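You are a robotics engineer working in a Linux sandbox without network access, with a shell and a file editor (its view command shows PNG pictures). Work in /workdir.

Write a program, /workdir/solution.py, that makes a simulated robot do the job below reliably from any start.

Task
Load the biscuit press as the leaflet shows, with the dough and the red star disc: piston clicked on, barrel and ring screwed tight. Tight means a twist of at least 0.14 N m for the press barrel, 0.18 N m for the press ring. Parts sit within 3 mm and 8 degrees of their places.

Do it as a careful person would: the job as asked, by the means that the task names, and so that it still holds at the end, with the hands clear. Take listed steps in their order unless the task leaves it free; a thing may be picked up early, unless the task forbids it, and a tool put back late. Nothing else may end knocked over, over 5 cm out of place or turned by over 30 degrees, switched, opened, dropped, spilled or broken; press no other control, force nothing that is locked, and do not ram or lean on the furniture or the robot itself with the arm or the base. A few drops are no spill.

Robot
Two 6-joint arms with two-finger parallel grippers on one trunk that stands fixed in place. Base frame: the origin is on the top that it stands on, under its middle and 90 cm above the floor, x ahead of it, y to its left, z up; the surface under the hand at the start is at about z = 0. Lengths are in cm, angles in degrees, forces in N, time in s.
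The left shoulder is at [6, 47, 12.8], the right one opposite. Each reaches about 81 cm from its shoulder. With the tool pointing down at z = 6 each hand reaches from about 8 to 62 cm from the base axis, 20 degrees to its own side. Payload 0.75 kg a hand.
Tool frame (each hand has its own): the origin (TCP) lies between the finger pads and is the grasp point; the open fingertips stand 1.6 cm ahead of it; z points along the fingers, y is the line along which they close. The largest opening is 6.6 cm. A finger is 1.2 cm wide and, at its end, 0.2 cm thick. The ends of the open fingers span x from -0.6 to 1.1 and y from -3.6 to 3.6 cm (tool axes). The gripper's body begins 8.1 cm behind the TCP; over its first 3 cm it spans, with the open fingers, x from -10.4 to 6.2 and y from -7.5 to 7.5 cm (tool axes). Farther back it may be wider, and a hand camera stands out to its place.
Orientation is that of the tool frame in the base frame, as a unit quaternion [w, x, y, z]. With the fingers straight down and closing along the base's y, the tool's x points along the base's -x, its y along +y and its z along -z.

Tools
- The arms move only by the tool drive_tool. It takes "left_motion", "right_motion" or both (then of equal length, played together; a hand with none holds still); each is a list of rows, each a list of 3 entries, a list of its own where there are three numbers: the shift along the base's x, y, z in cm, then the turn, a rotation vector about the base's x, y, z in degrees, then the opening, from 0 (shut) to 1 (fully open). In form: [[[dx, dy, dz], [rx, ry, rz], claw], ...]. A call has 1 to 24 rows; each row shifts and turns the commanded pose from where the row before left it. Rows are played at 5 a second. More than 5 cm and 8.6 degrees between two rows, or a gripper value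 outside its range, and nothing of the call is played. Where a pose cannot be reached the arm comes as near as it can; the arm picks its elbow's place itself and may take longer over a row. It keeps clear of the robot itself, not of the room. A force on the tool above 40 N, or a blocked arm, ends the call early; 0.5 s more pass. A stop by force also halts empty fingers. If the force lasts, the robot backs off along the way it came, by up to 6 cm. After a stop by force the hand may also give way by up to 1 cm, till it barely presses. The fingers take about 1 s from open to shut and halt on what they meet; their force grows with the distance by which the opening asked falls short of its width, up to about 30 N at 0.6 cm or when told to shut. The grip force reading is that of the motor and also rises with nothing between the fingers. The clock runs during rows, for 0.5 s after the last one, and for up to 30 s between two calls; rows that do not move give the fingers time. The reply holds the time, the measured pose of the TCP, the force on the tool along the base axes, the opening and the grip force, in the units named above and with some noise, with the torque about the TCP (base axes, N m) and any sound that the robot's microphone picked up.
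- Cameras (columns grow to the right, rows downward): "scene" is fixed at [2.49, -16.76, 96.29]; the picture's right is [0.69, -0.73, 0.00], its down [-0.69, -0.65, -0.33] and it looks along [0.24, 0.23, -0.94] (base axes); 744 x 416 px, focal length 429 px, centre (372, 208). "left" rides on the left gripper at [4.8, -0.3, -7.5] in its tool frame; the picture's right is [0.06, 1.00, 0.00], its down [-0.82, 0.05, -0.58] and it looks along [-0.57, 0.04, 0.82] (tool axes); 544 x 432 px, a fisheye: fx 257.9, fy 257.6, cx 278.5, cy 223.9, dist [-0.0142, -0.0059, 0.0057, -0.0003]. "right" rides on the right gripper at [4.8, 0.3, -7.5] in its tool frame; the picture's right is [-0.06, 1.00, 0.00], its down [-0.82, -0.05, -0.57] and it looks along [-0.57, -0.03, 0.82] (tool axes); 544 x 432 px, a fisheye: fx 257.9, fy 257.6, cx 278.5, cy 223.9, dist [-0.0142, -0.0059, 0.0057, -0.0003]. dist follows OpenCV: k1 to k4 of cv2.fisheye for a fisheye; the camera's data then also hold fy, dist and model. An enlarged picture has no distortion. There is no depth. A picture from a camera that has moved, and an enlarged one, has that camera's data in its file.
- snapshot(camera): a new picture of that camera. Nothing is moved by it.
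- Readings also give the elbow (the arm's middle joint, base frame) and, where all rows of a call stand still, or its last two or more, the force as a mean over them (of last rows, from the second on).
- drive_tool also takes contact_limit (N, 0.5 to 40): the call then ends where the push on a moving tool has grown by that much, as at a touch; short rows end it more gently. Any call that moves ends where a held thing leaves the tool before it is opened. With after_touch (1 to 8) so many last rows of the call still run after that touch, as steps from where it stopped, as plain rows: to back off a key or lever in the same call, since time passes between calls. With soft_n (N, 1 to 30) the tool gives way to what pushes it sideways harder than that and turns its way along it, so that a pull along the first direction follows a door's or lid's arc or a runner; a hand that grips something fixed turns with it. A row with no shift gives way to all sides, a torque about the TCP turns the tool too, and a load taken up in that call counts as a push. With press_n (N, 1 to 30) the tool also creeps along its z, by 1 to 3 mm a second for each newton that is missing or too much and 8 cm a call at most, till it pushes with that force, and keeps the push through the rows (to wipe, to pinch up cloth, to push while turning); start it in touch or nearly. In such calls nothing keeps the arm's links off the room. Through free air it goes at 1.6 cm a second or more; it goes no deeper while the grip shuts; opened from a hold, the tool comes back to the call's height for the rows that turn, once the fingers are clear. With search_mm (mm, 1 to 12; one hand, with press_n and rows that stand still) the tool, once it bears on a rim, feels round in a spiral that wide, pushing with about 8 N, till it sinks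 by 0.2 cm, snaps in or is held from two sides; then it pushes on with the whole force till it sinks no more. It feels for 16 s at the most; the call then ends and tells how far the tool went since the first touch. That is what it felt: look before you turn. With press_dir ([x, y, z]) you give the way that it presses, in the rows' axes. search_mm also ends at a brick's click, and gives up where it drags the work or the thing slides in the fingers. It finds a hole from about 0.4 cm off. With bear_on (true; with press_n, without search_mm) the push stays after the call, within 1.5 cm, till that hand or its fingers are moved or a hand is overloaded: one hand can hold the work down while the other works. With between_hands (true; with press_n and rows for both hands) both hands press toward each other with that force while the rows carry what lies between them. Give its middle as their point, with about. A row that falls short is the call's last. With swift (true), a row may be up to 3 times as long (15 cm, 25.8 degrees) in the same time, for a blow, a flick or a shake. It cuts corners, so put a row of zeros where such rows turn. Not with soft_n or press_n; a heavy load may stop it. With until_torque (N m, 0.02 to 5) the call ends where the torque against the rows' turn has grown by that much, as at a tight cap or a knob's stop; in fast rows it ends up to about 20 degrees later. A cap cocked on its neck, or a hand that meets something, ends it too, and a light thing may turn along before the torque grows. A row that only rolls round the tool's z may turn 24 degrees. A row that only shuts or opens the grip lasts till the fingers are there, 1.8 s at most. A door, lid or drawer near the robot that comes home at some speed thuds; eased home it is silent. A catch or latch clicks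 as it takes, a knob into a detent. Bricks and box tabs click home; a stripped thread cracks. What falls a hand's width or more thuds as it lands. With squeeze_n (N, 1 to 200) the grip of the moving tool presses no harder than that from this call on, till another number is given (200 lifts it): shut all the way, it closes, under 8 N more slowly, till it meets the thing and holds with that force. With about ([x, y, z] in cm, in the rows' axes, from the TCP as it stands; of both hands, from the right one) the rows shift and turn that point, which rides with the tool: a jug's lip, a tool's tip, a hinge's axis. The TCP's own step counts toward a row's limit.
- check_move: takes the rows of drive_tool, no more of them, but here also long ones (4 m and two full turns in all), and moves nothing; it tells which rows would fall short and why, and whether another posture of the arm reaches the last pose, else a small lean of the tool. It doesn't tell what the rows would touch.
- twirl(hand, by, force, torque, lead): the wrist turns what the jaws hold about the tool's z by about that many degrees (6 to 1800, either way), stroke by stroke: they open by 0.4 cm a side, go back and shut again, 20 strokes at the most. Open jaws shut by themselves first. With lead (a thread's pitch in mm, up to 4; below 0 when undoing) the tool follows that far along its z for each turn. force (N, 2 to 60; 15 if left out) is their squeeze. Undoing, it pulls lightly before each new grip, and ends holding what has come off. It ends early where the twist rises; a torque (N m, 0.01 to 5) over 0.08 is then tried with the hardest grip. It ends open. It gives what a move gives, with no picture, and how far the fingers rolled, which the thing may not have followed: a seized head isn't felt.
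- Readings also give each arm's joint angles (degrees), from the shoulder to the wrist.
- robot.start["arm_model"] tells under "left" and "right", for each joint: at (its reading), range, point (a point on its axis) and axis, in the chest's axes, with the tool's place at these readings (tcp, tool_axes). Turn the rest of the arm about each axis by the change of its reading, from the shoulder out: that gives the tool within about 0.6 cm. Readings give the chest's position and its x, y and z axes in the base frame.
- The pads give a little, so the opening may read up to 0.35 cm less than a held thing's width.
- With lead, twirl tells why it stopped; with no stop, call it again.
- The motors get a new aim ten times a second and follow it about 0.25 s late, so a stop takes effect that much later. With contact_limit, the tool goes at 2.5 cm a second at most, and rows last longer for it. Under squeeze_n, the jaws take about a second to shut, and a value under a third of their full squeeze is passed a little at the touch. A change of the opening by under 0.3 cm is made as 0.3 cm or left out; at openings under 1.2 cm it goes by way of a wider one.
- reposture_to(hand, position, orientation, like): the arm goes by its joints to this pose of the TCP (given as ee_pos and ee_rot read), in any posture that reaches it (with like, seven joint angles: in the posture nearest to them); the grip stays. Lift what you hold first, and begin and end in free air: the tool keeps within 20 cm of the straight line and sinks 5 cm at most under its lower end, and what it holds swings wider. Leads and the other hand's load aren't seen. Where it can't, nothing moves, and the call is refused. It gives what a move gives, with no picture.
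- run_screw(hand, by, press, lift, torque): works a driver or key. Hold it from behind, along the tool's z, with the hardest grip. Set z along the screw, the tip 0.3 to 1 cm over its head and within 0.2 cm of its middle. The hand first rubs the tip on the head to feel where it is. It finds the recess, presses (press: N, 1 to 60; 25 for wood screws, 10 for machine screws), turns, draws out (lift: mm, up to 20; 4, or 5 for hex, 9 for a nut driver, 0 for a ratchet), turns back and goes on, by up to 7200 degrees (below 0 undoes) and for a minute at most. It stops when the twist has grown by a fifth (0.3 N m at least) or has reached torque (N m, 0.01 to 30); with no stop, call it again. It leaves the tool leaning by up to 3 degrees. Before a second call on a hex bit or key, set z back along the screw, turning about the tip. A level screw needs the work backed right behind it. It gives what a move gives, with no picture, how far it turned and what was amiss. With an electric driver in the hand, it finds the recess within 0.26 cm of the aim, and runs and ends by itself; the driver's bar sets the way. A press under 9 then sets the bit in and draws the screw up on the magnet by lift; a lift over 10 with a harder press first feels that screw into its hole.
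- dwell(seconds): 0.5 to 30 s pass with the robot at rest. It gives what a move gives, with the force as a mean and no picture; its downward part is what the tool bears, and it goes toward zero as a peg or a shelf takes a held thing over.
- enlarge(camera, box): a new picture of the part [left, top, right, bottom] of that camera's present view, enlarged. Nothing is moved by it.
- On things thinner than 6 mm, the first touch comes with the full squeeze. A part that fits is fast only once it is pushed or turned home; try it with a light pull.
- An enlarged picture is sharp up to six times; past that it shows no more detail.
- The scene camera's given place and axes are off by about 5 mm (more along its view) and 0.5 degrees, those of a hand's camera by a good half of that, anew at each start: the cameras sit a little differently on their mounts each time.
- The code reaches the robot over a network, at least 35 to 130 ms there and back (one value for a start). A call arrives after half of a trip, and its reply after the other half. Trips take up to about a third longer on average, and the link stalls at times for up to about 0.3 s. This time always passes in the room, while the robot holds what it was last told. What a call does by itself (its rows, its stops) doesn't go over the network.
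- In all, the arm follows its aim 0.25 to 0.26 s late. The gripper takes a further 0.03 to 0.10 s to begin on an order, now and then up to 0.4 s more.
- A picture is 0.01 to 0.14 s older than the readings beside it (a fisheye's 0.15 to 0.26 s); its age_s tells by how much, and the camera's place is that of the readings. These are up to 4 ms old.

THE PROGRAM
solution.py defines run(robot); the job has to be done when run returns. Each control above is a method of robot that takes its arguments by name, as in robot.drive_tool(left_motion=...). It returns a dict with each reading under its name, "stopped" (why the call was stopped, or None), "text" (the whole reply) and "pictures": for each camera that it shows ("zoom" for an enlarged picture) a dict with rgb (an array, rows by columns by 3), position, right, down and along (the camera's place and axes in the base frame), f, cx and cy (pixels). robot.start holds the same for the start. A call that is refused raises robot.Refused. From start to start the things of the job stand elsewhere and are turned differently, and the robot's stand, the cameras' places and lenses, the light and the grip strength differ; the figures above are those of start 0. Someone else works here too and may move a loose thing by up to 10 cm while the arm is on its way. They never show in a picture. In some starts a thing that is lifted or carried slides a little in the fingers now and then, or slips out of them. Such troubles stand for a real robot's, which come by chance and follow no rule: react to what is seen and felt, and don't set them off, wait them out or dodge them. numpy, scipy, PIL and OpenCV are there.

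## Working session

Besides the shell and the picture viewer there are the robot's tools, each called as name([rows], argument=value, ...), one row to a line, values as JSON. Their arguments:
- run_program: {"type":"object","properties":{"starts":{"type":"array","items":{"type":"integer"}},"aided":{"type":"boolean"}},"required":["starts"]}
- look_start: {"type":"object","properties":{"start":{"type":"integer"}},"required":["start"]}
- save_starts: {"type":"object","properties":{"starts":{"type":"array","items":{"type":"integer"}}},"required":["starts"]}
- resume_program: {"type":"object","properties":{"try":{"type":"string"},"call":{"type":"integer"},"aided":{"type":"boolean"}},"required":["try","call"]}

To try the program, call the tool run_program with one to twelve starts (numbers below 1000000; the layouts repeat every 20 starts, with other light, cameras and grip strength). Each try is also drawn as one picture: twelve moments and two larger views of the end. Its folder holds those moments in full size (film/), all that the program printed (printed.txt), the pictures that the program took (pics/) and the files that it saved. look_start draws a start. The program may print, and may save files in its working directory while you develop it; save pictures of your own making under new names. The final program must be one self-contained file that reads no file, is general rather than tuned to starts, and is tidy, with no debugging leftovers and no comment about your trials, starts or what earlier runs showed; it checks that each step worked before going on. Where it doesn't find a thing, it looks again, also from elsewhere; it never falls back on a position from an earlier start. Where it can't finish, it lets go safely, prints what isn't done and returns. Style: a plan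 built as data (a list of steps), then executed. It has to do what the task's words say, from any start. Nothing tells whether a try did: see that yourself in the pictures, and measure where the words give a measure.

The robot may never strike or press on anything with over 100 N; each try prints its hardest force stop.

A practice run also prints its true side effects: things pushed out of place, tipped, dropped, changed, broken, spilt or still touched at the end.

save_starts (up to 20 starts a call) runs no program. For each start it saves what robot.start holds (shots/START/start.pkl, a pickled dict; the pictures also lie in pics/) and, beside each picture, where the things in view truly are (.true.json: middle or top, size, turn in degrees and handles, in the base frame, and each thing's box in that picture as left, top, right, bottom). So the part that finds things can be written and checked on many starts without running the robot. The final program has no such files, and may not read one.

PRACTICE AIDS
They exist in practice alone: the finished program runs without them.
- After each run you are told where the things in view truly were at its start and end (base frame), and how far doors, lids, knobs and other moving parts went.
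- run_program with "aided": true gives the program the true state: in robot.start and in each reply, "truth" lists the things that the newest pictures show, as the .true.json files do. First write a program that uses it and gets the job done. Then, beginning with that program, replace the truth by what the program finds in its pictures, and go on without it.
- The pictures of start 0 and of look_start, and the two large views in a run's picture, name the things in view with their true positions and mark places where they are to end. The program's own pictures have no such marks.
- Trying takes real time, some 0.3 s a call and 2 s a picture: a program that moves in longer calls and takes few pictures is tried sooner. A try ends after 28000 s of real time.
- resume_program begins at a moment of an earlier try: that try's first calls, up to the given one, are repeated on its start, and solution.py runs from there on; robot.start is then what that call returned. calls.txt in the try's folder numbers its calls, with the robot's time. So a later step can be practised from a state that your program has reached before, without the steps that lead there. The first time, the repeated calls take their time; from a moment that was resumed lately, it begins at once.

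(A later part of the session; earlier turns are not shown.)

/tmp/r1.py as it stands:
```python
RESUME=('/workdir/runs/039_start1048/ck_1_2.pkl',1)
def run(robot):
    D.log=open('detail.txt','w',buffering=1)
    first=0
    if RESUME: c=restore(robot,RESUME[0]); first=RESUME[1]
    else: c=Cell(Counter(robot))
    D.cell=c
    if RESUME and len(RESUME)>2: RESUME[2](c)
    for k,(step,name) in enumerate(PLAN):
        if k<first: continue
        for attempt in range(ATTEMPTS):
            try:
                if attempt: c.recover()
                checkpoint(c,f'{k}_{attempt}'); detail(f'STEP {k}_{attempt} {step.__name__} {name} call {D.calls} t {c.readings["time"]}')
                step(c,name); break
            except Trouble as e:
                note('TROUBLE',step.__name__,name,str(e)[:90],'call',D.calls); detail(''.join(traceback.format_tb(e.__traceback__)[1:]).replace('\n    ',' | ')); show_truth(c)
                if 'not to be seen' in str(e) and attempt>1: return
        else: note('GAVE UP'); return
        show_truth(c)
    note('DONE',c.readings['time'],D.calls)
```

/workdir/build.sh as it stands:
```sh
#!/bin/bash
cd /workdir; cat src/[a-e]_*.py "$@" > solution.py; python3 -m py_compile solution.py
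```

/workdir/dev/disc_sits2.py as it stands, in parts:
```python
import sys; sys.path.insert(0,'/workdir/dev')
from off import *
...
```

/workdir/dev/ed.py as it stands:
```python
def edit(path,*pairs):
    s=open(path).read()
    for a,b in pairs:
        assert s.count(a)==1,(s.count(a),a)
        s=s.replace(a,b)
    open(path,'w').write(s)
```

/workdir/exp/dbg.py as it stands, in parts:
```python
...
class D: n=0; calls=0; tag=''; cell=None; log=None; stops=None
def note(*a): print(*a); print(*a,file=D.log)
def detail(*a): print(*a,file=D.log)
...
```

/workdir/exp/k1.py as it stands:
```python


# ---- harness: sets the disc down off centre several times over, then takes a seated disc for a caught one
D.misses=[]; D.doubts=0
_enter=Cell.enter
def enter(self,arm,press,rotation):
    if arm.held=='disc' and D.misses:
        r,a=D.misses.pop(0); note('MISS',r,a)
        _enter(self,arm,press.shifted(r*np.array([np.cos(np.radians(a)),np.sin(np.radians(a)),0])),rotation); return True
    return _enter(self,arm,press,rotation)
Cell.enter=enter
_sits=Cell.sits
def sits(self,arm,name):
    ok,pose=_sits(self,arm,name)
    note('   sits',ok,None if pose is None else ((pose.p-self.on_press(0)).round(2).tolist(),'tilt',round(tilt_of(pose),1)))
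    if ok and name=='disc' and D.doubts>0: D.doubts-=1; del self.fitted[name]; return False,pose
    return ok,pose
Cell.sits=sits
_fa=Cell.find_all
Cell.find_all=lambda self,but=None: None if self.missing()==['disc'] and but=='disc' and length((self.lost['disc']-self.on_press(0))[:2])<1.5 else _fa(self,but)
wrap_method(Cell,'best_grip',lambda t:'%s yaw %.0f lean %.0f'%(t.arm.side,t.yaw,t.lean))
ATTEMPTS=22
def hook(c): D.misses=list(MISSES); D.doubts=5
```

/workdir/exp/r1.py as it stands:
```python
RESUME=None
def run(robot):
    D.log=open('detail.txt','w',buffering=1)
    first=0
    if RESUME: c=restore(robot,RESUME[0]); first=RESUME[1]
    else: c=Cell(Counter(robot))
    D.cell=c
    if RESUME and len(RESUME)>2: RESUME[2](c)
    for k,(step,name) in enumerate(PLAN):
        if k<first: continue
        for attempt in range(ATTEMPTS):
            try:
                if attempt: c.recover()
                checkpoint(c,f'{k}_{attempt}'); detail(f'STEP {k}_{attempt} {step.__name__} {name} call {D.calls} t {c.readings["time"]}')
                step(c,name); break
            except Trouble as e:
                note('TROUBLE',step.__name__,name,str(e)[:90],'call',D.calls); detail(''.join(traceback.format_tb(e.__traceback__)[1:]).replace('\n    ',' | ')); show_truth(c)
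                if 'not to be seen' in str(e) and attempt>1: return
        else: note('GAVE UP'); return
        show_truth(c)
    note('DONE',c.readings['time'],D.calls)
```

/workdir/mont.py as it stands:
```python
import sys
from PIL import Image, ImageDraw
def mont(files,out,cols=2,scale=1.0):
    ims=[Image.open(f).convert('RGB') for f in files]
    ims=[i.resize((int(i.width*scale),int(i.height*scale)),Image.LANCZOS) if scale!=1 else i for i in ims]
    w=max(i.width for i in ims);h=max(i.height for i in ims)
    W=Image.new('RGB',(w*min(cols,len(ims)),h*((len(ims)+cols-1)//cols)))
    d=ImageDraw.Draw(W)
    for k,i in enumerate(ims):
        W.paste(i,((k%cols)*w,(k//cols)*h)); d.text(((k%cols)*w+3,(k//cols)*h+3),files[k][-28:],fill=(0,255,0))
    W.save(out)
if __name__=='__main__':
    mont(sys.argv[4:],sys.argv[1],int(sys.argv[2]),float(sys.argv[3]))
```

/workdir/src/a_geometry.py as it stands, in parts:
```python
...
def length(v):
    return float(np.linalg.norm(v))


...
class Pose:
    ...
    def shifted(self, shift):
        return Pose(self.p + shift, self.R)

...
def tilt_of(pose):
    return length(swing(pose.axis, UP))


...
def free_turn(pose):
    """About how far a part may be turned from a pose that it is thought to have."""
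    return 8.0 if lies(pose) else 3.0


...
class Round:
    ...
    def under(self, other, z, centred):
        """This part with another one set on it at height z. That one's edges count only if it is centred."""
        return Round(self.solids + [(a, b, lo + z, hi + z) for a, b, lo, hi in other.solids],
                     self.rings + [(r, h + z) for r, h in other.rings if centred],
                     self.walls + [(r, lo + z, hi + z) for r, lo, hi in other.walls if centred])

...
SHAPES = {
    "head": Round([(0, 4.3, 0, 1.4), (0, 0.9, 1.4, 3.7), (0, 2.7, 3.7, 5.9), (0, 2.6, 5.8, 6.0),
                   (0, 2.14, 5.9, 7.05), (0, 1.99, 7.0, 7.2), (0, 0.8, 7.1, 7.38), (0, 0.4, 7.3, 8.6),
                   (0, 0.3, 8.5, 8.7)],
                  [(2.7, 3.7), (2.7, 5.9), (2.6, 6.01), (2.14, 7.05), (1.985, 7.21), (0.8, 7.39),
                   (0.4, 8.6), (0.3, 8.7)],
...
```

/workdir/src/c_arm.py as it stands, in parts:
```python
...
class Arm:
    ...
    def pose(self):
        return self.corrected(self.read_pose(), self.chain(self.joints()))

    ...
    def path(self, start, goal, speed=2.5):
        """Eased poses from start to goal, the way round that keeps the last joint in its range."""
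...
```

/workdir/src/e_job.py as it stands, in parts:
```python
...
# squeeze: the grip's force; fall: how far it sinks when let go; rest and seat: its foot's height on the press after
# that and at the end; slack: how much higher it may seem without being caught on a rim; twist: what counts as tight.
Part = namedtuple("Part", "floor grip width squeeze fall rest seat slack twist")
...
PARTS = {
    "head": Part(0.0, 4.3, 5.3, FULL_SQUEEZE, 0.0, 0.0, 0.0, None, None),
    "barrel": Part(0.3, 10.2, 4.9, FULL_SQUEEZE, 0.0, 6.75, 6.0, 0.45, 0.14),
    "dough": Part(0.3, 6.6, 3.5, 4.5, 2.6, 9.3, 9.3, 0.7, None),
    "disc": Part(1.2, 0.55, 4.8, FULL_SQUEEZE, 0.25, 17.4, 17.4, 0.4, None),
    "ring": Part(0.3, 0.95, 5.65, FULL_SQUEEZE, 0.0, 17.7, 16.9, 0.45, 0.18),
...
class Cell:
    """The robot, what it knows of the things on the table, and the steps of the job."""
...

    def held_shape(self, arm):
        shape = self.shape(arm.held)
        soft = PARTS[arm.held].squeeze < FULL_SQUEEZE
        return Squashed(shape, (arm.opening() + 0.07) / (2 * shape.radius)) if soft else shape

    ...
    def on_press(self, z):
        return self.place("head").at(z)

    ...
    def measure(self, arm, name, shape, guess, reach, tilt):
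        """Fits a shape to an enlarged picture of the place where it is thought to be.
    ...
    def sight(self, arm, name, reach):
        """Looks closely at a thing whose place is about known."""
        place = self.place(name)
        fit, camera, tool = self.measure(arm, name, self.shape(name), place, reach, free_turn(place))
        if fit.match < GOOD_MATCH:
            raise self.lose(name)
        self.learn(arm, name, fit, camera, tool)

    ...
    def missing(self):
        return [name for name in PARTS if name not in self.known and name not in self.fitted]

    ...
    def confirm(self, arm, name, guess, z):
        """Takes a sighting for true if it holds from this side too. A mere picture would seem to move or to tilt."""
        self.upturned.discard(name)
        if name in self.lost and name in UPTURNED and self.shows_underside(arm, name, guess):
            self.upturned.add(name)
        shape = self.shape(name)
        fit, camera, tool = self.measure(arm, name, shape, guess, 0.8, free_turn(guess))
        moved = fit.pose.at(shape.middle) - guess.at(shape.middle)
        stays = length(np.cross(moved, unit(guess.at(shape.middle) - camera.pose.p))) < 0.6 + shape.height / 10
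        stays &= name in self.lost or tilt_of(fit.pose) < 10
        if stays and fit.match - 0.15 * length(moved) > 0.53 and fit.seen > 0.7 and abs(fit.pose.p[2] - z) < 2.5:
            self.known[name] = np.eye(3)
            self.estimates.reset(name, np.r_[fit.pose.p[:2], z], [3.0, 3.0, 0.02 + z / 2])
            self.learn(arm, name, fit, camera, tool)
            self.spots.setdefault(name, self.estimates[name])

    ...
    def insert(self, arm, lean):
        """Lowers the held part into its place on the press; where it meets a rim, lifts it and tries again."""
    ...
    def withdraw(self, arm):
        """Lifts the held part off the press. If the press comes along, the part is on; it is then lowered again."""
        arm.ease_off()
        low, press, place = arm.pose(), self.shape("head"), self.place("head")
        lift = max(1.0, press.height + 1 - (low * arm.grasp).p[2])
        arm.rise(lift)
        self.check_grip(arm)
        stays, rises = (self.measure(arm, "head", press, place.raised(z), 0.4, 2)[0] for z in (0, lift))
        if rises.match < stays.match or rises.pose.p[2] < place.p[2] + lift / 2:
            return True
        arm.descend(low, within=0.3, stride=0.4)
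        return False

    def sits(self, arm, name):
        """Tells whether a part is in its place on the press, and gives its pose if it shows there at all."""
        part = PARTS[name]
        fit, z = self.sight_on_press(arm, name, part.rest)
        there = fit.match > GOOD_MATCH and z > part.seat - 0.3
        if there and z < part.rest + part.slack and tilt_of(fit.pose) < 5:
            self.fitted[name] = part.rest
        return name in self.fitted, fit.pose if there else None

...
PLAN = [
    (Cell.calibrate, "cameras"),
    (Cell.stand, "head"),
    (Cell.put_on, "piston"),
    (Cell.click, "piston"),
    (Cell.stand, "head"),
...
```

```bash
cd /workdir; python3 - <<'EOF'
import glob,re,collections,numpy as np
R=collections.defaultdict(list); rest=dict(piston=7.7,barrel=6.75,dough=9.3,disc=17.4,ring=17.7); mid=dict(piston=.83,barrel=11.97,dough=7.65,disc=.8,ring=1.25)
for f in sorted(glob.glob('runs/0[3-5]*/detail.txt')):
    if not 35<=int(f.split('/')[1][:3])<=53: continue
    step=None; L=open(f).read().split('\n')
    for i,l in enumerate(L):
        if l.startswith('STEP'): step=l.split()[2:4]
        m=re.match(r'\s+sight_on_press (\w+) -> (\S+) match (\S+) tilt (\S+)',l)
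        if m and step and step[0]=='put_on' and float(m[3])>.45:
            k=re.search(r'moved \[(.*?)\] tilt \[(.*?)\]',L[i-1]); mv=np.array(k[1].split(),float)[:2]-mid[m[1]]*np.radians(np.array(k[2].split(),float))
            R[m[1]].append(np.linalg.norm([*mv,max(0,float(m[2])-rest[m[1]])]))
for k,v in R.items(): print(k,len(v),np.sort(v)[-10:].round(2))
EOF
cat > /tmp/e6.py <<'EOF'
import sys; sys.path.insert(0,'/workdir/dev')
from ed import edit
edit('/workdir/src/e_job.py',
 ('''    def held_shape(self, arm):''','''    def sure_shape(self, name):
        """The shape without the edges that a lost part would hide if it lay on the press."""
        shape, elsewhere = self.shape(name), [name] + [arm.held for arm in self.arms]
        for part in self.missing() if name == "head" else ():
            if part in self.lost and part not in elsewhere:
                shape = shape.under(SHAPES[part], PARTS[part].rest, centred=False)
        return shape

    def held_shape(self, arm):'''),
 ('self.measure(arm, name, self.shape(name), place, reach, free_turn(place))','self.measure(arm, name, self.sure_shape(name), place, reach, free_turn(place))'),
 ('''        shape = self.shape(name)
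        fit, camera, tool = self.measure(arm, name, shape, guess, 0.8, free_turn(guess))
        moved''','''        shape = self.sure_shape(name)
        fit, camera, tool = self.measure(arm, name, shape, guess, 0.8, free_turn(guess))
        moved'''),
 ('''        if there and z < part.rest + part.slack and tilt_of(fit.pose) < 5:
''','''        off = np.r_[(fit.pose.p - self.on_press(0))[:2], max(0.0, z - part.rest)]
        if there and length(off) < part.slack and tilt_of(fit.pose) < 5:
'''),
 ("slack: how much higher it may seem without being caught on a rim;","slack: how far off it may seem without being caught on a rim;"),
 ("17.4, 17.4, 0.4, None)","17.4, 17.4, 0.35, None)"),
)
EOF
python3 /tmp/e6.py; awk 'length>120' src/*.py
cat > exp/k2.py <<'EOF'
MISSES=[(0.45,280),(0.4,250),(0.4,90),(0.38,310)]
RESUME=('/workdir/runs/053_start5002/ck_9_0.pkl',9,hook)
del PLAN[10:]
EOF
sed -i 's/D.doubts=5/D.doubts=6/' exp/k1.py; ./build.sh exp/dbg.py exp/k1.py exp/r1.py exp/k2.py
```

```text
piston 40 [0.21 0.22 0.24 0.24 0.25 0.25 0.26 0.29 0.3  0.38]
barrel 38 [0.15 0.15 0.18 0.21 0.21 0.25 0.25 0.26 0.27 0.36]
dough 36 [0.2  0.23 0.25 0.26 0.26 0.27 0.29 0.29 0.3  0.41]
disc 34 [0.09 0.09 0.1  0.1  0.11 0.14 0.16 0.22 0.27 0.28]
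ring 31 [0.11 0.11 0.12 0.12 0.12 0.16 0.16 0.18 0.22 0.25]
```

resume_program(try="053_start5002", call=439, aided=true)

```text
start 5002: the program ran to its end; ended at 810 s after 332 calls; force stops 0; side effects: none; picture: runs/058_start5002/film.png
truly, at the start (base frame, cm): biscuit press head middle [18.0, -4.9, 4.4], turned 51.0 degrees; dough roll middle [24.3, -25.7, 4.3], turned -4.0 degrees; star disc middle [16.0, -23.2, 1.9], turned -90.0 degrees; press piston middle [20.2, 11.9, 1.3], turned 11.0 degrees; press barrel middle [27.3, 17.2, 6.4], turned -70.0 degrees; press ring middle [16.4, 18.1, 1.3], turned -70.0 degrees; biscuit press leaflet middle [50.3, 5.9, 13.3], turned -80.0 degrees; press parts tray middle [22.6, 15.5, 0.6], turned -70.0 degrees; bar disc middle [26.0, -32.8, 1.9], turned -90.0 degrees; press disc tray middle [21.0, -28.0, 0.7], turned -90.0 degrees; flower disc middle [16.0, -32.8, 1.9], turned -90.0 degrees; chopping board middle [55.0, -42.0, 0.7], turned 90.0 degrees
truly, at the end (base frame, cm): biscuit press head middle [17.0, -4.0, 4.4], turned 23.0 degrees; dough roll middle [16.8, -4.0, 13.2], turned 19.0 degrees; star disc middle [16.9, -4.0, 17.9], turned -80.0 degrees; press barrel middle [16.9, -4.0, 12.0], turned 66.0 degrees; press ring middle [16.4, 18.1, 1.3], turned -70.0 degrees; press parts tray middle [22.6, 15.5, 0.6], turned -70.0 degrees; press disc tray middle [21.0, -28.0, 0.7], turned -90.0 degrees; flower disc middle [16.0, -32.8, 1.9], turned -90.0 degrees; bar disc middle [26.0, -32.8, 1.9], turned -90.0 degrees; biscuit press leaflet middle [50.3, 5.9, 13.3], turned -80.0 degrees
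   best_grip disc -> right yaw 67 lean 0
MISS 0.45 280
   sits True ([0.0, -0.07, 17.44], 'tilt', 3.0)
TROUBLE put_on disc the disc does not sit right call 482
   sits True ([0.02, -0.02, 17.38], 'tilt', 4.4)
   best_grip disc -> right yaw 75 lean 10
   withdraw -> False
TROUBLE put_on disc the disc does not come off the press call 528
   sits True ([0.01, -0.0, 17.4], 'tilt', 4.6)
   best_grip disc -> right yaw 75 lean 10
   withdraw -> False
TROUBLE put_on disc the disc does not come off the press call 580
   sits True ([-0.02, 0.12, 17.5], 'tilt', 3.8)
   best_grip disc -> right yaw 75 lean 10
   withdraw -> False
TROUBLE put_on disc the disc does not come off the press call 622
   sits True ([0.04, 0.04, 17.48], 'tilt', 3.5)
   best_grip disc -> right yaw 75 lean 10
   withdraw -> False
TROUBLE put_on disc the disc does not come off the press call 668
   sits False ([0.05, 0.11, 17.47], 'tilt', 6.7)
   best_grip disc -> right yaw 75 lean 10
   withdraw -> False
TROUBLE put_on disc the disc does not come off the press call 710
   sits True ([0.06, 0.01, 17.53], 'tilt', 4.4)
   best_grip disc -> right yaw 75 lean 10
   withdraw -> False
TROUBLE put_on disc the disc does not come off the press call 760
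   sits True ([0.05, 0.03, 17.49], 'tilt', 2.9)
DONE 808.6 771
```

```bash
cd /workdir
python3 - <<'EOF'
import sys; sys.path.insert(0,'/workdir/dev')
from ed import edit
edit('/workdir/src/e_job.py',("if rises.match < stays.match or","if rises.match <= stays.match or"))
EOF
cat > exp/k1.py <<'EOF'


# ---- harness: sets parts down off centre, and doubts seated ones, so that they are taken off the press again
D.misses={'disc':[(0.5,170),(0.48,280)],'ring':[(0.4,40),(0.4,200)]}; D.doubts={'piston':2,'barrel':2,'ring':2}
_enter=Cell.enter
def enter(self,arm,press,rotation):
    if D.misses.get(arm.held):
        r,a=D.misses[arm.held].pop(0); note('MISS',arm.held,r,a)
        _enter(self,arm,press.shifted(r*np.array([np.cos(np.radians(a)),np.sin(np.radians(a)),0])),rotation); return True
    return _enter(self,arm,press,rotation)
Cell.enter=enter
_sits=Cell.sits
def sits(self,arm,name):
    ok,pose=_sits(self,arm,name)
    note('   sits',name,ok,None if pose is None else ((pose.p-self.on_press(0)).round(2).tolist(),round(tilt_of(pose),1)))
    if ok and D.doubts.get(name): D.doubts[name]-=1; del self.fitted[name]; return False,pose
    return ok,pose
Cell.sits=sits
EOF
./build.sh exp/dbg.py exp/k1.py exp/r1.py
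```

```text
(no output)
```

run_program(starts=[3040,3049,3055,3058], aided=true)

```text
start 3040: the program ran to its end; ended at 2086 s after 1638 calls; force stops 0; side effects: none; picture: runs/059_start3040/film.png
truly, at the start (base frame, cm): biscuit press head middle [22.4, -5.9, 4.4], turned -99.0 degrees; dough roll middle [32.5, -17.3, 4.3], turned -34.0 degrees; star disc middle [26.0, -18.2, 1.9], turned -90.0 degrees; press piston middle [24.5, 14.5, 1.3], turned 100.0 degrees; press barrel middle [36.1, 19.9, 6.4], turned -89.0 degrees; press ring middle [27.5, 23.1, 1.3], turned -107.0 degrees; press parts tray middle [31.1, 19.8, 0.6], turned -89.0 degrees; press disc tray middle [31.0, -23.0, 0.7], turned -90.0 degrees; bar disc middle [36.0, -27.8, 1.9], turned -90.0 degrees; flower disc middle [26.0, -27.8, 1.9], turned -90.0 degrees; biscuit press leaflet middle [59.2, 11.5, 13.3], turned -88.0 degrees
truly, at the end (base frame, cm): biscuit press head middle [23.0, -6.7, 4.4], turned -113.0 degrees; dough roll middle [23.0, -6.5, 13.2], turned -13.0 degrees; star disc middle [22.8, -6.4, 18.3], turned -75.0 degrees; press barrel middle [23.0, -6.7, 12.0], turned 48.0 degrees; press ring middle [27.5, 23.1, 1.3], turned -107.0 degrees; press disc tray middle [31.0, -23.0, 0.7], turned -90.0 degrees; flower disc middle [26.0, -27.8, 1.9], turned -90.0 degrees; press parts tray middle [31.1, 19.8, 0.6], turned -89.0 degrees; bar disc middle [36.0, -27.8, 1.9], turned -90.0 degrees; biscuit press leaflet middle [59.2, 11.5, 13.3], turned -88.0 degrees
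TROUBLE put_on piston the piston is not where it was call 41
   find piston: err 0.4 at [29.4, 15.5, 1.3] tilt 0
   sits piston True ([0.02, -0.1, 7.72], 0.3)
TROUBLE put_on piston the piston does not sit right call 106
   find piston: NOT FOUND at [22.5, -6.1, 8.5] tilt 0
   sits piston True ([-0.03, -0.05, 7.73], 0.0)
   withdraw -> True
   sits piston True ([0.08, 0.06, 7.81], 0.1)
   TEXT 333 ['heard: snap']
   sits barrel True ([0.02, 0.05, 6.64], 0.3)
TROUBLE put_on barrel the barrel does not sit right call 406
   find barrel: NOT FOUND at [22.6, -5.9, 12.8] tilt 0
   sits barrel True ([0.01, 0.02, 6.75], 0.0)
   withdraw -> True
   sits barrel True ([-0.01, -0.06, 6.8], 0.2)
   tighten barrel free 0.05 n 7 N 17.8 T 0.278 0.303
   sits dough True ([-0.08, 0.07, 9.31], 0.2)
MISS disc 0.5 170
   sits disc False ([-0.53, 0.24, 17.89], 15.6)
TROUBLE put_on disc the disc does not sit right call 865
   find disc: NOT FOUND at [21.9, -5.8, 18.3] tilt 16
   sits disc False ([-0.44, 0.34, 17.76], 15.0)
   withdraw -> False
TROUBLE put_on disc the disc does not come off the press call 988
   find disc: NOT FOUND at [22.0, -5.9, 18.3] tilt 15
   sits disc False ([-0.31, 0.37, 17.81], 14.6)
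   withdraw -> False
TROUBLE put_on disc the disc does not come off the press call 1105
   find disc: NOT FOUND at [21.9, -6.0, 18.3] tilt 15
   sits disc False ([-0.29, 0.38, 17.82], 14.3)
   withdraw -> False
TROUBLE put_on disc the disc does not come off the press call 1225
   find disc: NOT FOUND at [22.2, -6.2, 18.3] tilt 15
   sits disc False ([-0.3, 0.37, 17.82], 14.5)
   withdraw -> False
TROUBLE put_on disc the disc does not come off the press call 1333
   find disc: NOT FOUND at [22.3, -6.2, 18.3] tilt 15
   sits disc False ([-0.31, 0.38, 17.81], 14.6)
   withdraw -> False
TROUBLE put_on disc the disc does not come off the press call 1431
   find disc: NOT FOUND at [22.4, -6.3, 18.3] tilt 14
   sits disc False ([-0.39, 0.53, 17.84], 14.2)
   withdraw -> False
TROUBLE put_on disc the disc does not come off the press call 1532
   find disc: NOT FOUND at [22.5, -6.4, 18.3] tilt 14
   sits disc False ([-0.34, 0.42, 17.78], 14.2)
   withdraw -> False
TROUBLE put_on disc the disc does not come off the press call 1635
GAVE UP

start 3049: the program ran to its end; ended at 3373 s after 2170 calls; force stops 0; side effects: none; picture: runs/059_start3049/film.png
truly, at the start (base frame, cm): biscuit press head middle [27.3, 1.3, 4.4], turned 129.0 degrees; dough roll middle [29.7, -15.2, 4.3], turned -167.0 degrees; star disc middle [20.8, -14.2, 1.9], turned -81.0 degrees; press piston middle [21.0, 19.5, 1.3], turned -90.0 degrees; press barrel middle [31.0, 24.0, 6.4], turned -90.0 degrees; press ring middle [21.0, 28.5, 1.3], turned -90.0 degrees; biscuit press leaflet middle [51.3, 16.3, 13.3], turned -95.0 degrees; bar disc middle [32.3, -22.1, 1.9], turned -81.0 degrees; press disc tray middle [26.5, -18.2, 0.7], turned -81.0 degrees; press parts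 tray middle [26.0, 24.0, 0.6], turned -90.0 degrees; flower disc middle [22.4, -23.7, 1.9], turned -81.0 degrees; chopping board middle [60.0, -32.0, 0.7], turned 90.0 degrees
truly, at the end (base frame, cm): biscuit press head middle [30.3, 4.3, 4.4], turned 137.0 degrees; dough roll middle [30.5, 4.3, 13.2], turned 37.0 degrees; star disc middle [30.3, 4.2, 17.9], turned 92.0 degrees; press barrel middle [30.3, 4.3, 12.0], turned 74.0 degrees; press ring middle [30.3, 4.3, 17.8], turned -103.0 degrees; flower disc middle [22.4, -23.7, 1.9], turned -81.0 degrees; press parts tray middle [26.0, 24.0, 0.6], turned -90.0 degrees; bar disc middle [32.3, -22.1, 1.9], turned -81.0 degrees; press disc tray middle [26.5, -18.2, 0.7], turned -81.0 degrees; biscuit press leaflet middle [51.3, 16.3, 13.3], turned -95.0 degrees; chopping board middle [60.0, -32.0, 0.7], turned 90.0 degrees
   set_down -> ok
TROUBLE put_on piston the piston is not where it was call 104
   find piston: err 0.3 at [27.0, 20.0, 1.3] tilt 0
   sits piston True ([-0.06, 0.09, 7.75], 0.6)
TROUBLE put_on piston the piston does not sit right call 165
   find piston: NOT FOUND at [27.9, 4.2, 8.5] tilt 0
   sits piston True ([-0.03, 0.09, 7.73], 0.2)
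   withdraw -> True
   sits piston True ([-0.06, 0.12, 7.74], 0.2)
   TEXT 440 ['heard: snap']
   sits barrel True ([0.07, -0.08, 6.97], 0.3)
TROUBLE put_on barrel the barrel does not sit right call 519
   find barrel: NOT FOUND at [27.8, 4.4, 12.8] tilt 0
   sits barrel True ([-0.01, -0.01, 6.72], 0.1)
   withdraw -> True
   sits barrel True ([-0.11, 0.04, 6.99], 0.2)
   tighten barrel free 0.04 n 8 N 16.4 T 0.169 0.287 0.298
   sits dough True ([-0.14, 0.14, 9.38], 0.3)
MISS disc 0.5 170
   sits disc False ([-0.43, 0.19, 17.56], 9.6)
TROUBLE put_on disc the disc does not sit right call 1019
   find disc: NOT FOUND at [28.7, 4.4, 18.3] tilt 12
   sits disc False ([-0.37, 0.18, 17.76], 10.1)
   withdraw -> True
MISS disc 0.48 280
   sits disc False ([0.07, -0.35, 17.77], 12.1)
TROUBLE put_on disc the disc does not sit right call 1170
   find disc: NOT FOUND at [29.1, 4.0, 18.3] tilt 12
   sits disc False ([0.17, -0.43, 17.81], 12.2)
   withdraw -> False
TROUBLE put_on disc the disc does not come off the press call 1303
   find disc: NOT FOUND at [29.1, 4.0, 17.9] tilt 0
   sits disc True ([-0.01, 0.0, 17.47], 4.0)
MISS ring 0.4 40
   sits ring True ([0.11, -0.07, 17.73], 0.3)
TROUBLE put_on ring the ring does not sit right call 1447
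   find ring: NOT FOUND at [29.1, 4.0, 18.6] tilt 0
   sits ring True ([0.11, -0.18, 17.71], 0.6)
   withdraw -> True
MISS ring 0.4 200
   sits ring False ([0.02, -0.02, 18.17], 7.8)
TROUBLE put_on ring the ring does not sit right call 1703
   find ring: NOT FOUND at [28.9, 4.0, 18.9] tilt 8
   sits ring False ([0.45, -0.13, 18.11], 7.4)
   withdraw -> True
   sits ring True ([-0.23, -0.03, 17.6], 0.4)
   tighten ring free 0.06 n 7 N 7.5 T 0.315 0.328 0.426
DONE 3372.9 2170

start 3055: the program ran to its end; ended at 3189 s after 1816 calls; force stops 0; side effects: bp bar is still touched; picture: runs/059_start3055/film.png
truly, at the start (base frame, cm): biscuit press head middle [30.5, -8.6, 4.4], turned 70.0 degrees; dough roll middle [36.0, -23.2, 4.3], turned -90.0 degrees; star disc middle [26.0, -23.2, 1.9], turned -90.0 degrees; press piston middle [29.3, 10.4, 1.3], turned -109.0 degrees; press barrel middle [38.2, 14.1, 6.4], turned -91.0 degrees; press ring middle [28.3, 18.8, 1.3], turned -91.0 degrees; press parts tray middle [33.2, 14.2, 0.6], turned -91.0 degrees; bar disc middle [36.0, -32.8, 1.9], turned -90.0 degrees; press disc tray middle [31.0, -28.0, 0.7], turned -90.0 degrees; flower disc middle [26.0, -32.8, 1.9], turned -90.0 degrees; biscuit press leaflet middle [59.5, 1.3, 13.3], turned -81.0 degrees
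truly, at the end (base frame, cm): biscuit press head middle [29.8, -9.0, 4.4], turned 36.0 degrees; dough roll middle [29.6, -8.9, 13.2], turned -70.0 degrees; star disc middle [29.8, -9.3, 18.3], turned 10.0 degrees; press barrel middle [29.8, -9.0, 12.0], turned 40.0 degrees; press ring middle [28.3, 18.8, 1.3], turned -91.0 degrees; bar disc middle [30.1, -9.3, 23.9], turned -23.0 degrees; press disc tray middle [31.0, -28.0, 0.7], turned -90.0 degrees; flower disc middle [26.0, -32.8, 1.9], turned -90.0 degrees; press parts tray middle [33.2, 14.2, 0.6], turned -91.0 degrees; biscuit press leaflet middle [59.5, 1.3, 13.3], turned -81.0 degrees
   sits piston True ([-0.04, 0.01, 7.74], 0.9)
TROUBLE put_on piston the piston does not sit right call 87
   find piston: err 10.1 at [30.5, -8.7, 8.5] tilt 0
TROUBLE put_on piston the piston is not where it was call 164
   find piston: err 10.4 at [30.5, -8.7, 8.5] tilt 0
TROUBLE put_on piston the piston is not where it was call 218
   find piston: err 33.9 at [30.5, -8.7, 8.5] tilt 0
TROUBLE put_on piston the piston is not where it was call 345
   find piston: err 10.3 at [30.5, -8.7, 8.5] tilt 0
TROUBLE put_on piston the piston is not where it was call 467
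   find piston: NOT FOUND at [30.5, -8.7, 8.5] tilt 0
   sits piston True ([-0.01, 0.02, 7.75], 0.1)
   withdraw -> True
   sits piston True ([-0.05, 0.02, 7.74], 0.1)
   TEXT 721 ['heard: snap']
   sits barrel True ([0.08, -0.17, 6.73], 0.4)
TROUBLE put_on barrel the barrel does not sit right call 800
   find barrel: NOT FOUND at [30.5, -8.7, 12.8] tilt 0
   sits barrel True ([0.02, 0.02, 6.74], 0.2)
   withdraw -> True
   sits barrel True ([-0.02, 0.07, 6.74], 0.1)
   tighten barrel free 0.06 n 9 N 17.2 T 0.286 0.263 0.250 0.349
   sits dough True ([-0.13, 0.09, 9.29], 0.1)
MISS disc 0.5 170
   sits disc False ([-0.61, 0.25, 17.8], 15.2)
TROUBLE put_on disc the disc does not sit right call 1248
   find disc: NOT FOUND at [29.3, -8.8, 18.3] tilt 17
   sits disc False ([-0.57, 0.29, 17.65], 13.1)
   withdraw -> True
MISS disc 0.48 280
   sits disc False ([0.17, -0.64, 17.7], 9.1)
TROUBLE put_on disc the disc does not sit right call 1387
   find disc: err 23.9 at [29.8, -9.3, 18.3] tilt 12
TROUBLE put_on disc the head is not where it was call 1445
   set_down -> ok
   find head: err 0.5 at [29.8, -9.0, 4.4] tilt 0
TROUBLE put_on disc the head is not where it was call 1522
   set_down -> ok
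   find head: err 0.5 at [29.8, -9.0, 4.4] tilt 0
TROUBLE put_on disc the head is not where it was call 1600
   set_down -> ok
   find head: err 0.5 at [29.8, -9.0, 4.4] tilt 0
TROUBLE put_on disc the head is not where it was call 1666
   set_down -> ok
   find head: err 0.6 at [29.8, -9.0, 4.4] tilt 0
TROUBLE put_on disc the head is not where it was call 1740
   set_down -> ok
   find head: err 0.5 at [29.8, -9.0, 4.4] tilt 0
TROUBLE put_on disc the head is not where it was call 1813
GAVE UP

start 3058: the program ran to its end; ended at 4324 s after 2203 calls; force stops 0; side effects: none; picture: runs/059_start3058/film.png
truly, at the start (base frame, cm): biscuit press head middle [25.6, -4.8, 4.4], turned 137.0 degrees; dough roll middle [28.2, -24.0, 4.3], turned -20.0 degrees; star disc middle [20.8, -23.1, 1.9], turned -94.0 degrees; press piston middle [26.2, 10.7, 1.3], turned -71.0 degrees; press barrel middle [34.1, 18.3, 6.4], turned -71.0 degrees; press ring middle [22.8, 17.5, 1.3], turned 60.0 degrees; press parts tray middle [29.4, 16.6, 0.6], turned -71.0 degrees; press disc tray middle [25.4, -28.2, 0.7], turned -94.0 degrees; bar disc middle [30.0, -33.4, 1.9], turned -94.0 degrees; flower disc middle [20.0, -32.6, 1.9], turned -94.0 degrees; biscuit press leaflet middle [62.2, 1.5, 13.3], turned -89.0 degrees; chopping board middle [60.0, -42.0, 0.7], turned 90.0 degrees
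truly, at the end (base frame, cm): biscuit press head middle [24.9, -3.9, 4.4], turned 54.0 degrees; dough roll middle [24.8, -3.9, 13.2], turned -1.0 degrees; star disc middle [24.8, -3.9, 17.9], turned -95.0 degrees; press barrel middle [24.8, -3.9, 12.0], turned -8.0 degrees; press ring middle [24.1, -3.7, 18.6], turned 52.0 degrees; press parts tray middle [29.4, 16.6, 0.6], turned -71.0 degrees; flower disc middle [20.0, -32.6, 1.9], turned -94.0 degrees; bar disc middle [30.0, -33.4, 1.9], turned -94.0 degrees; press disc tray middle [25.4, -28.2, 0.7], turned -94.0 degrees; biscuit press leaflet middle [62.2, 1.5, 13.3], turned -89.0 degrees; chopping board middle [60.0, -42.0, 0.7], turned 90.0 degrees
   sits piston True ([0.06, -0.1, 7.79], 0.0)
TROUBLE put_on piston the piston does not sit right call 96
   find piston: err 14.9 at [25.8, -5.0, 8.5] tilt 0
TROUBLE put_on piston the piston is not where it was call 147
   find piston: NOT FOUND at [25.8, -5.0, 8.5] tilt 0
   sits piston True ([-0.0, -0.03, 7.74], 0.1)
   withdraw -> True
   sits piston True ([-0.05, -0.03, 7.75], 0.1)
   TEXT 364 ['heard: snap']
   sits barrel True ([0.02, -0.08, 6.73], 0.2)
TROUBLE put_on barrel the barrel does not sit right call 433
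   find barrel: NOT FOUND at [25.7, -5.1, 12.8] tilt 0
   sits barrel True ([0.01, 0.02, 6.73], 0.0)
   withdraw -> True
   sits barrel True ([-0.08, -0.1, 6.78], 0.1)
   tighten barrel free 0.04 n 7 N 15.6 T 0.235 0.237 0.300
   sits dough True ([-0.02, -0.02, 9.33], 0.1)
MISS disc 0.5 170
   sits disc False ([-0.45, -0.02, 17.75], 13.2)
TROUBLE put_on disc the disc does not sit right call 901
   find disc: NOT FOUND at [24.4, -3.8, 18.3] tilt 13
   sits disc False ([-0.45, 0.03, 17.67], 10.9)
   withdraw -> True
MISS disc 0.48 280
   sits disc False None
TROUBLE put_on disc the disc does not sit right call 1036
   find disc: NOT FOUND at [25.2, -4.0, 18.3] tilt 17
   sits disc False ([0.49, -0.31, 17.71], 14.2)
   withdraw -> True
   sits disc True ([-0.07, 0.01, 17.5], 0.1)
TROUBLE put_on ring the ring is not where it was call 1175
   find ring: err 0.3 at [30.3, 20.8, 1.3] tilt 0
MISS ring 0.4 40
   sits ring True ([0.12, 0.03, 17.68], 0.4)
TROUBLE put_on ring the ring does not sit right call 1260
   find ring: err 30.2 at [24.9, -3.7, 18.6] tilt 0
TROUBLE put_on ring the ring is not held as it should be call 1450
   find ring: NOT FOUND at [24.9, -3.7, 18.6] tilt 0
   sits ring True ([0.19, 0.31, 17.68], 0.5)
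   withdraw -> True
MISS ring 0.4 200
   sits ring False None
TROUBLE put_on ring the ring does not sit right call 1696
   find ring: err 43.9 at [24.1, -3.7, 18.6] tilt 34
TROUBLE put_on ring the ring is not where it was call 1819
   find ring: err 30.3 at [24.1, -3.7, 18.6] tilt 34
TROUBLE put_on ring the ring is not held as it should be call 2007
   find ring: err 30.3 at [24.1, -3.7, 18.6] tilt 34
TROUBLE put_on ring the ring is not held as it should be call 2105
   find ring: err 30.2 at [24.1, -3.7, 18.6] tilt 34
TROUBLE put_on ring the ring is not held as it should be call 2200
GAVE UP
```

```bash
cd /workdir
grep -E "best_grip disc|take.set_opening|withdraw ->|\] sight mid .* 18\.[0-9]+ ?\]|withdraw mid|genexpr" runs/059_start3040/detail.txt | cut -c1-150 | sed -n '/best_grip disc/,$p' | sed -n 3,20p
for s in 3055 3058; do echo == $s; grep -E "confirm mid|shows_underside mid|^   find .*err [0-9]{2}|candidates.*\(\[" runs/059_start$s/detail.txt | grep -B3 "^   find" | cut -c1-190; done
```

```text
   best_grip disc -> right yaw 128 lean 0 cost 14.6
   [198] sight mid [22.61 -5.36 18.53] moved [-0.04  0.05 -0.01] tilt [ 13.38 -10.35] match 0.86 seen 0.95
   [199] sight mid [22.63 -5.32 18.45] moved [ 0.01  0.04 -0.08] tilt [13.59 -8.85] match 0.93 seen 0.96
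      969 take.set_opening r n3 t1394 [22.95 -5.5  19.42] lean [13.57 -9.02] roll -65 N -5.3 T -0.01 w 4.89 g 29
   [201] genexpr mid [22.79 -5.61 10.21] moved [-0.16 -0.01  0.92] tilt [ 0.69 -0.2 ] match 0.55 seen 0.73
   [202] genexpr mid [22.81 -5.65 10.6 ] moved [-0.14 -0.05 -0.01] tilt [0.29 0.31] match 0.82 seen 0.71
   withdraw -> False
   best_grip disc -> right yaw 128 lean 0 cost 14.0
   [215] sight mid [22.7  -5.33 18.56] moved [-0.05  0.09 -0.04] tilt [ 10.11 -13.25] match 0.92 seen 0.97
   [216] sight mid [22.74 -5.36 18.56] moved [ 0.05 -0.03  0.  ] tilt [ 10.38 -13.57] match 0.84 seen 0.92
      1077 take.set_opening r n3 t1509 [22.95 -5.61 19.49] lean [ 10.5 -13.5] roll -66 N 2.6 T 0.06 w 4.88 g 29
   [218] genexpr mid [22.96 -5.49  9.98] moved [0.03 0.15 0.69] tilt [ 0.76 -0.59] match 0.47 seen 0.74
   [219] genexpr mid [23.01 -5.54 10.66] moved [0.08 0.09 0.17] tilt [0.26 0.16] match 0.83 seen 0.69
   withdraw -> False
   best_grip disc -> right yaw 128 lean 0 cost 14.0
   [230] sight mid [22.72 -5.38 18.54] moved [-0.03  0.06 -0.06] tilt [ 10.1  -13.27] match 0.92 seen 0.95
   [231] sight mid [22.77 -5.41 18.54] moved [ 0.05 -0.03  0.  ] tilt [ 10.18 -13.6 ] match 0.83 seen 0.77
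      1192 take.set_opening r n3 t1627 [23.02 -5.74 19.81] lean [ 10.31 -13.57] roll -66 N 7.3 T -0.03 w 4.86 g 28
== 3055
   [61] confirm mid [ 36.87 -17.25   2.48] moved [-0.36 -0.1  -0.17] tilt [-1.83 56.83] match 0.57 seen 1.00
   [62] shows_underside mid [ 36.02 -17.02   2.58] moved [ 0.09 -0.27 -0.03] tilt [-1.82 56.83] match 0.51 seen 1.00
   [63] confirm mid [ 35.97 -17.3    2.6 ] moved [ 0.02 -0.14 -0.01] tilt [-1.82 56.83] match 0.57 seen 1.00
   find piston: err 10.1 at [30.5, -8.7, 8.5] tilt 0
--
   [94] confirm mid [ 36.97 -17.57   2.69] moved [-0.1   1.56  0.09] tilt [  1.81 -56.78] match 0.61 seen 1.00
   [95] shows_underside mid [ 35.7  -17.     2.31] moved [-0.65 -0.34 -0.3 ] tilt [-1.83 56.78] match 0.51 seen 1.00
   [96] confirm mid [ 36.44 -17.29   2.61] moved [ 0.08 -0.22  0.01] tilt [-1.83 56.78] match 0.57 seen 1.00
   find piston: err 10.4 at [30.5, -8.7, 8.5] tilt 0
--
   candidates ('pale', 2.1, 0.9) 10752 19.4s [([48.3, 21.1, 2.6], [0.15, -0.99, 0.03])]
   [170] shows_underside mid [48.39 20.03  2.29] moved [-0.1   0.12 -0.3 ] tilt [ 12.85 -55.8 ] match 0.57 seen 1.00
   [171] confirm mid [48.23 20.28  2.47] moved [-0.19 -0.05 -0.1 ] tilt [ 12.88 -55.8 ] match 0.62 seen 1.00
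   find piston: err 33.9 at [30.5, -8.7, 8.5] tilt 0
--
   [244] confirm mid [ 37.07 -32.03   1.33] moved [0.18 0.66 0.21] tilt [-13.49   9.11] match 0.38 seen 1.00
   [245] shows_underside mid [ 36.37 -17.04   2.63] moved [ 0.18 -0.28  0.01] tilt [-1.82 56.77] match 0.51 seen 1.00
   [246] confirm mid [ 36.28 -17.32   2.6 ] moved [ 0.08 -0.15 -0.02] tilt [-1.82 56.77] match 0.57 seen 1.00
   find piston: err 10.3 at [30.5, -8.7, 8.5] tilt 0
--
   candidates ('red', 2.0, 1.0) 186 0.3s [([42.7, -29.9, 1.0], [0.01, 0.01, 1.0])]
   [455] shows_underside mid [ 36.14 -32.42   2.3 ] moved [ 0.12 -0.15  0.5 ] tilt [ 0.39 -0.28] match 0.43 seen 1.00
   [456] confirm mid [ 36.1  -32.32   2.03] moved [ 0.08 -0.06 -0.03] tilt [ 0.23 -0.14] match 0.93 seen 1.00
   find disc: err 23.9 at [29.8, -9.3, 18.3] tilt 12
== 3058
   [39] confirm mid [ 30.29 -18.48   2.66] moved [0.96 0.01 0.05] tilt [ 5.01 56.54] match 0.54 seen 1.00
   [40] shows_underside mid [ 32.14 -18.34   2.59] moved [ 0.12 -0.05 -0.02] tilt [ 5.   56.54] match 0.50 seen 1.00
   [41] confirm mid [ 32.08 -18.62   2.6 ] moved [0.09 0.09 0.  ] tilt [ 5.01 56.54] match 0.56 seen 1.00
   find piston: err 14.9 at [25.8, -5.0, 8.5] tilt 0
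--
   [316] confirm mid [26.72 -2.34  1.82] moved [-0.27 -0.14  0.23] tilt [-0.76 -0.52] match 0.26 seen 0.61
   [317] shows_underside mid [25.87 26.61  3.39] moved [-0.21 -0.32  0.01] tilt [ 18.79 -53.95] match 0.80 seen 0.89
   [318] confirm mid [25.88 26.59  3.46] moved [-0.21 -0.34  0.07] tilt [ 18.8  -53.95] match 0.80 seen 0.87
   find ring: err 30.2 at [24.9, -3.7, 18.6] tilt 0
--
   [512] confirm mid [ 37.05 -38.37   0.89] moved [ 1.18  1.11 -0.57] tilt [-1.67  0.15] match 0.12 seen 0.91
   [513] shows_underside mid [ 11.42 -45.73   3.3 ] moved [ 0.22  0.34 -0.18] tilt [57.28  1.18] match 0.62 seen 1.00
   [514] confirm mid [ 11.43 -45.74   3.27] moved [ 0.22  0.33 -0.2 ] tilt [57.28  1.18] match 0.62 seen 1.00
   find ring: err 43.9 at [24.1, -3.7, 18.6] tilt 34
--
   [607] confirm mid [26.68 -2.52  1.9 ] moved [-0.55 -0.85  0.25] tilt [-1.02 -0.12] match 0.26 seen 0.63
   [608] shows_underside mid [25.92 26.61  3.4 ] moved [-0.17 -0.27  0.02] tilt [ 18.79 -53.95] match 0.80 seen 0.84
   [609] confirm mid [25.91 26.61  3.39] moved [-0.18 -0.27  0.01] tilt [ 18.8  -53.95] match 0.80 seen 0.84
   find ring: err 30.3 at [24.1, -3.7, 18.6] tilt 34
--
   [643] confirm mid [24.63 -0.93  2.06] moved [-0.37 -0.28  0.39] tilt [ 0.57 -0.48] match 0.22 seen 0.73
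   [644] shows_underside mid [25.63 26.56  3.39] moved [-0.13 -0.26  0.01] tilt [ 18.82 -53.98] match 0.80 seen 0.81
   [645] confirm mid [25.75 26.6   3.39] moved [-0.01 -0.22  0.  ] tilt [ 18.82 -53.98] match 0.80 seen 0.84
   find ring: err 30.3 at [24.1, -3.7, 18.6] tilt 34
--
   [677] confirm mid [24.66 -0.94  2.06] moved [-0.34 -0.29  0.35] tilt [-0.26 -0.32] match 0.22 seen 0.73
   [678] shows_underside mid [25.66 26.53  3.39] moved [-0.1  -0.27  0.01] tilt [ 18.81 -53.98] match 0.79 seen 0.80
   [679] confirm mid [25.62 26.52  3.38] moved [-0.14 -0.28 -0.  ] tilt [ 18.81 -53.97] match 0.79 seen 0.78
   find ring: err 30.2 at [24.1, -3.7, 18.6] tilt 34
```

```bash
cd /workdir; grep -n "\[456\] confirm" -B14 runs/059_start3055/detail.txt | cut -c1-190; python3 - <<'EOF'
import glob,numpy as np,cv2
from PIL import Image
d='runs/059_start3055'
t=cv2.resize(np.array(Image.open(glob.glob(d+'/o456_*')[0])).astype(float),(24,24),interpolation=cv2.INTER_AREA)
P=sorted(glob.glob(d+'/pics/*.png'),key=lambda p:int(p.split('/')[-1].split('_')[0]))
Z=[p for p in P if 'zoom' in p]
p=min(Z,key=lambda p:np.abs(cv2.resize(np.sqrt(np.array(Image.open(p).convert('RGB'))*255.),(24,24),interpolation=cv2.INTER_AREA)-t).mean())
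i=P.index(p); W=[q for q in P[:i] if 'zoom' not in q][-1]; print(p,W)
import os; os.system(f'python3 mont.py /tmp/m1.png 2 1.1 {W} {p}')
EOF
```

```text
1771-   candidates ('red', 2.0, 1.0) 175 0.1s []
1772-   candidates ('red', 2.0, 1.0) 175 0.2s []
1773-      1398 go.move r n7 t2721 [ 33.05 -12.38  26.95] lean [-0.84 -0.52] roll 2 N 3.0 T -0.01 w 6.60 g 0
1774-   candidates ('red', 2.0, 1.0) 219 0.2s []
1775-   candidates ('red', 2.0, 1.0) 219 0.2s []
1776-      1400 go.move r n12 t2724 [ 24.71 -36.9   26.49] lean [-1.58 -0.39] roll -2 N -9.0 T -0.02 w 6.60 g 0
1777-      1401 go.move r n2 t2725 [ 24.05 -37.08  25.89] lean [-0.17  0.11] roll -2 N -7.6 T -0.02 w 6.60 g 0
1778-      1402 go.move l n15 t2729 [24.37  3.37 26.32] lean [-4.56  9.5 ] roll 2 N 2.5 T -0.01 w 6.60 g 0
1779-      1403 go.move l n2 t2730 [23.87  3.57 26.44] lean [-3.15  8.86] roll 3 N -2.0 T 0.00 w 6.60 g 0
1780-      1404 go.move l n2 t2731 [23.82  3.61 26.53] lean [-3.09  8.95] roll 3 N -3.8 T 0.02 w 6.60 g 0
1781-   candidates ('red', 2.0, 1.0) 186 0.2s [([36.0, -32.3, 1.3], [0.0, 0.0, 1.0])]
1782-   candidates ('red', 2.0, 1.0) 186 0.3s [([42.7, -29.9, 1.0], [0.01, 0.01, 1.0])]
1783-      1406 survey.move l n4 t2733 [18.38  1.66 26.83] lean [-3.39  9.3 ] roll -5 N -6.2 T -0.04 w 6.60 g 0
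1784-   [455] shows_underside mid [ 36.14 -32.42   2.3 ] moved [ 0.12 -0.15  0.5 ] tilt [ 0.39 -0.28] match 0.43 seen 1.00
1785:   [456] confirm mid [ 36.1  -32.32   2.03] moved [ 0.08 -0.06 -0.03] tilt [ 0.23 -0.14] match 0.93 seen 1.00
runs/059_start3055/pics/1459_zoom.png runs/059_start3055/pics/1456_left.png
```

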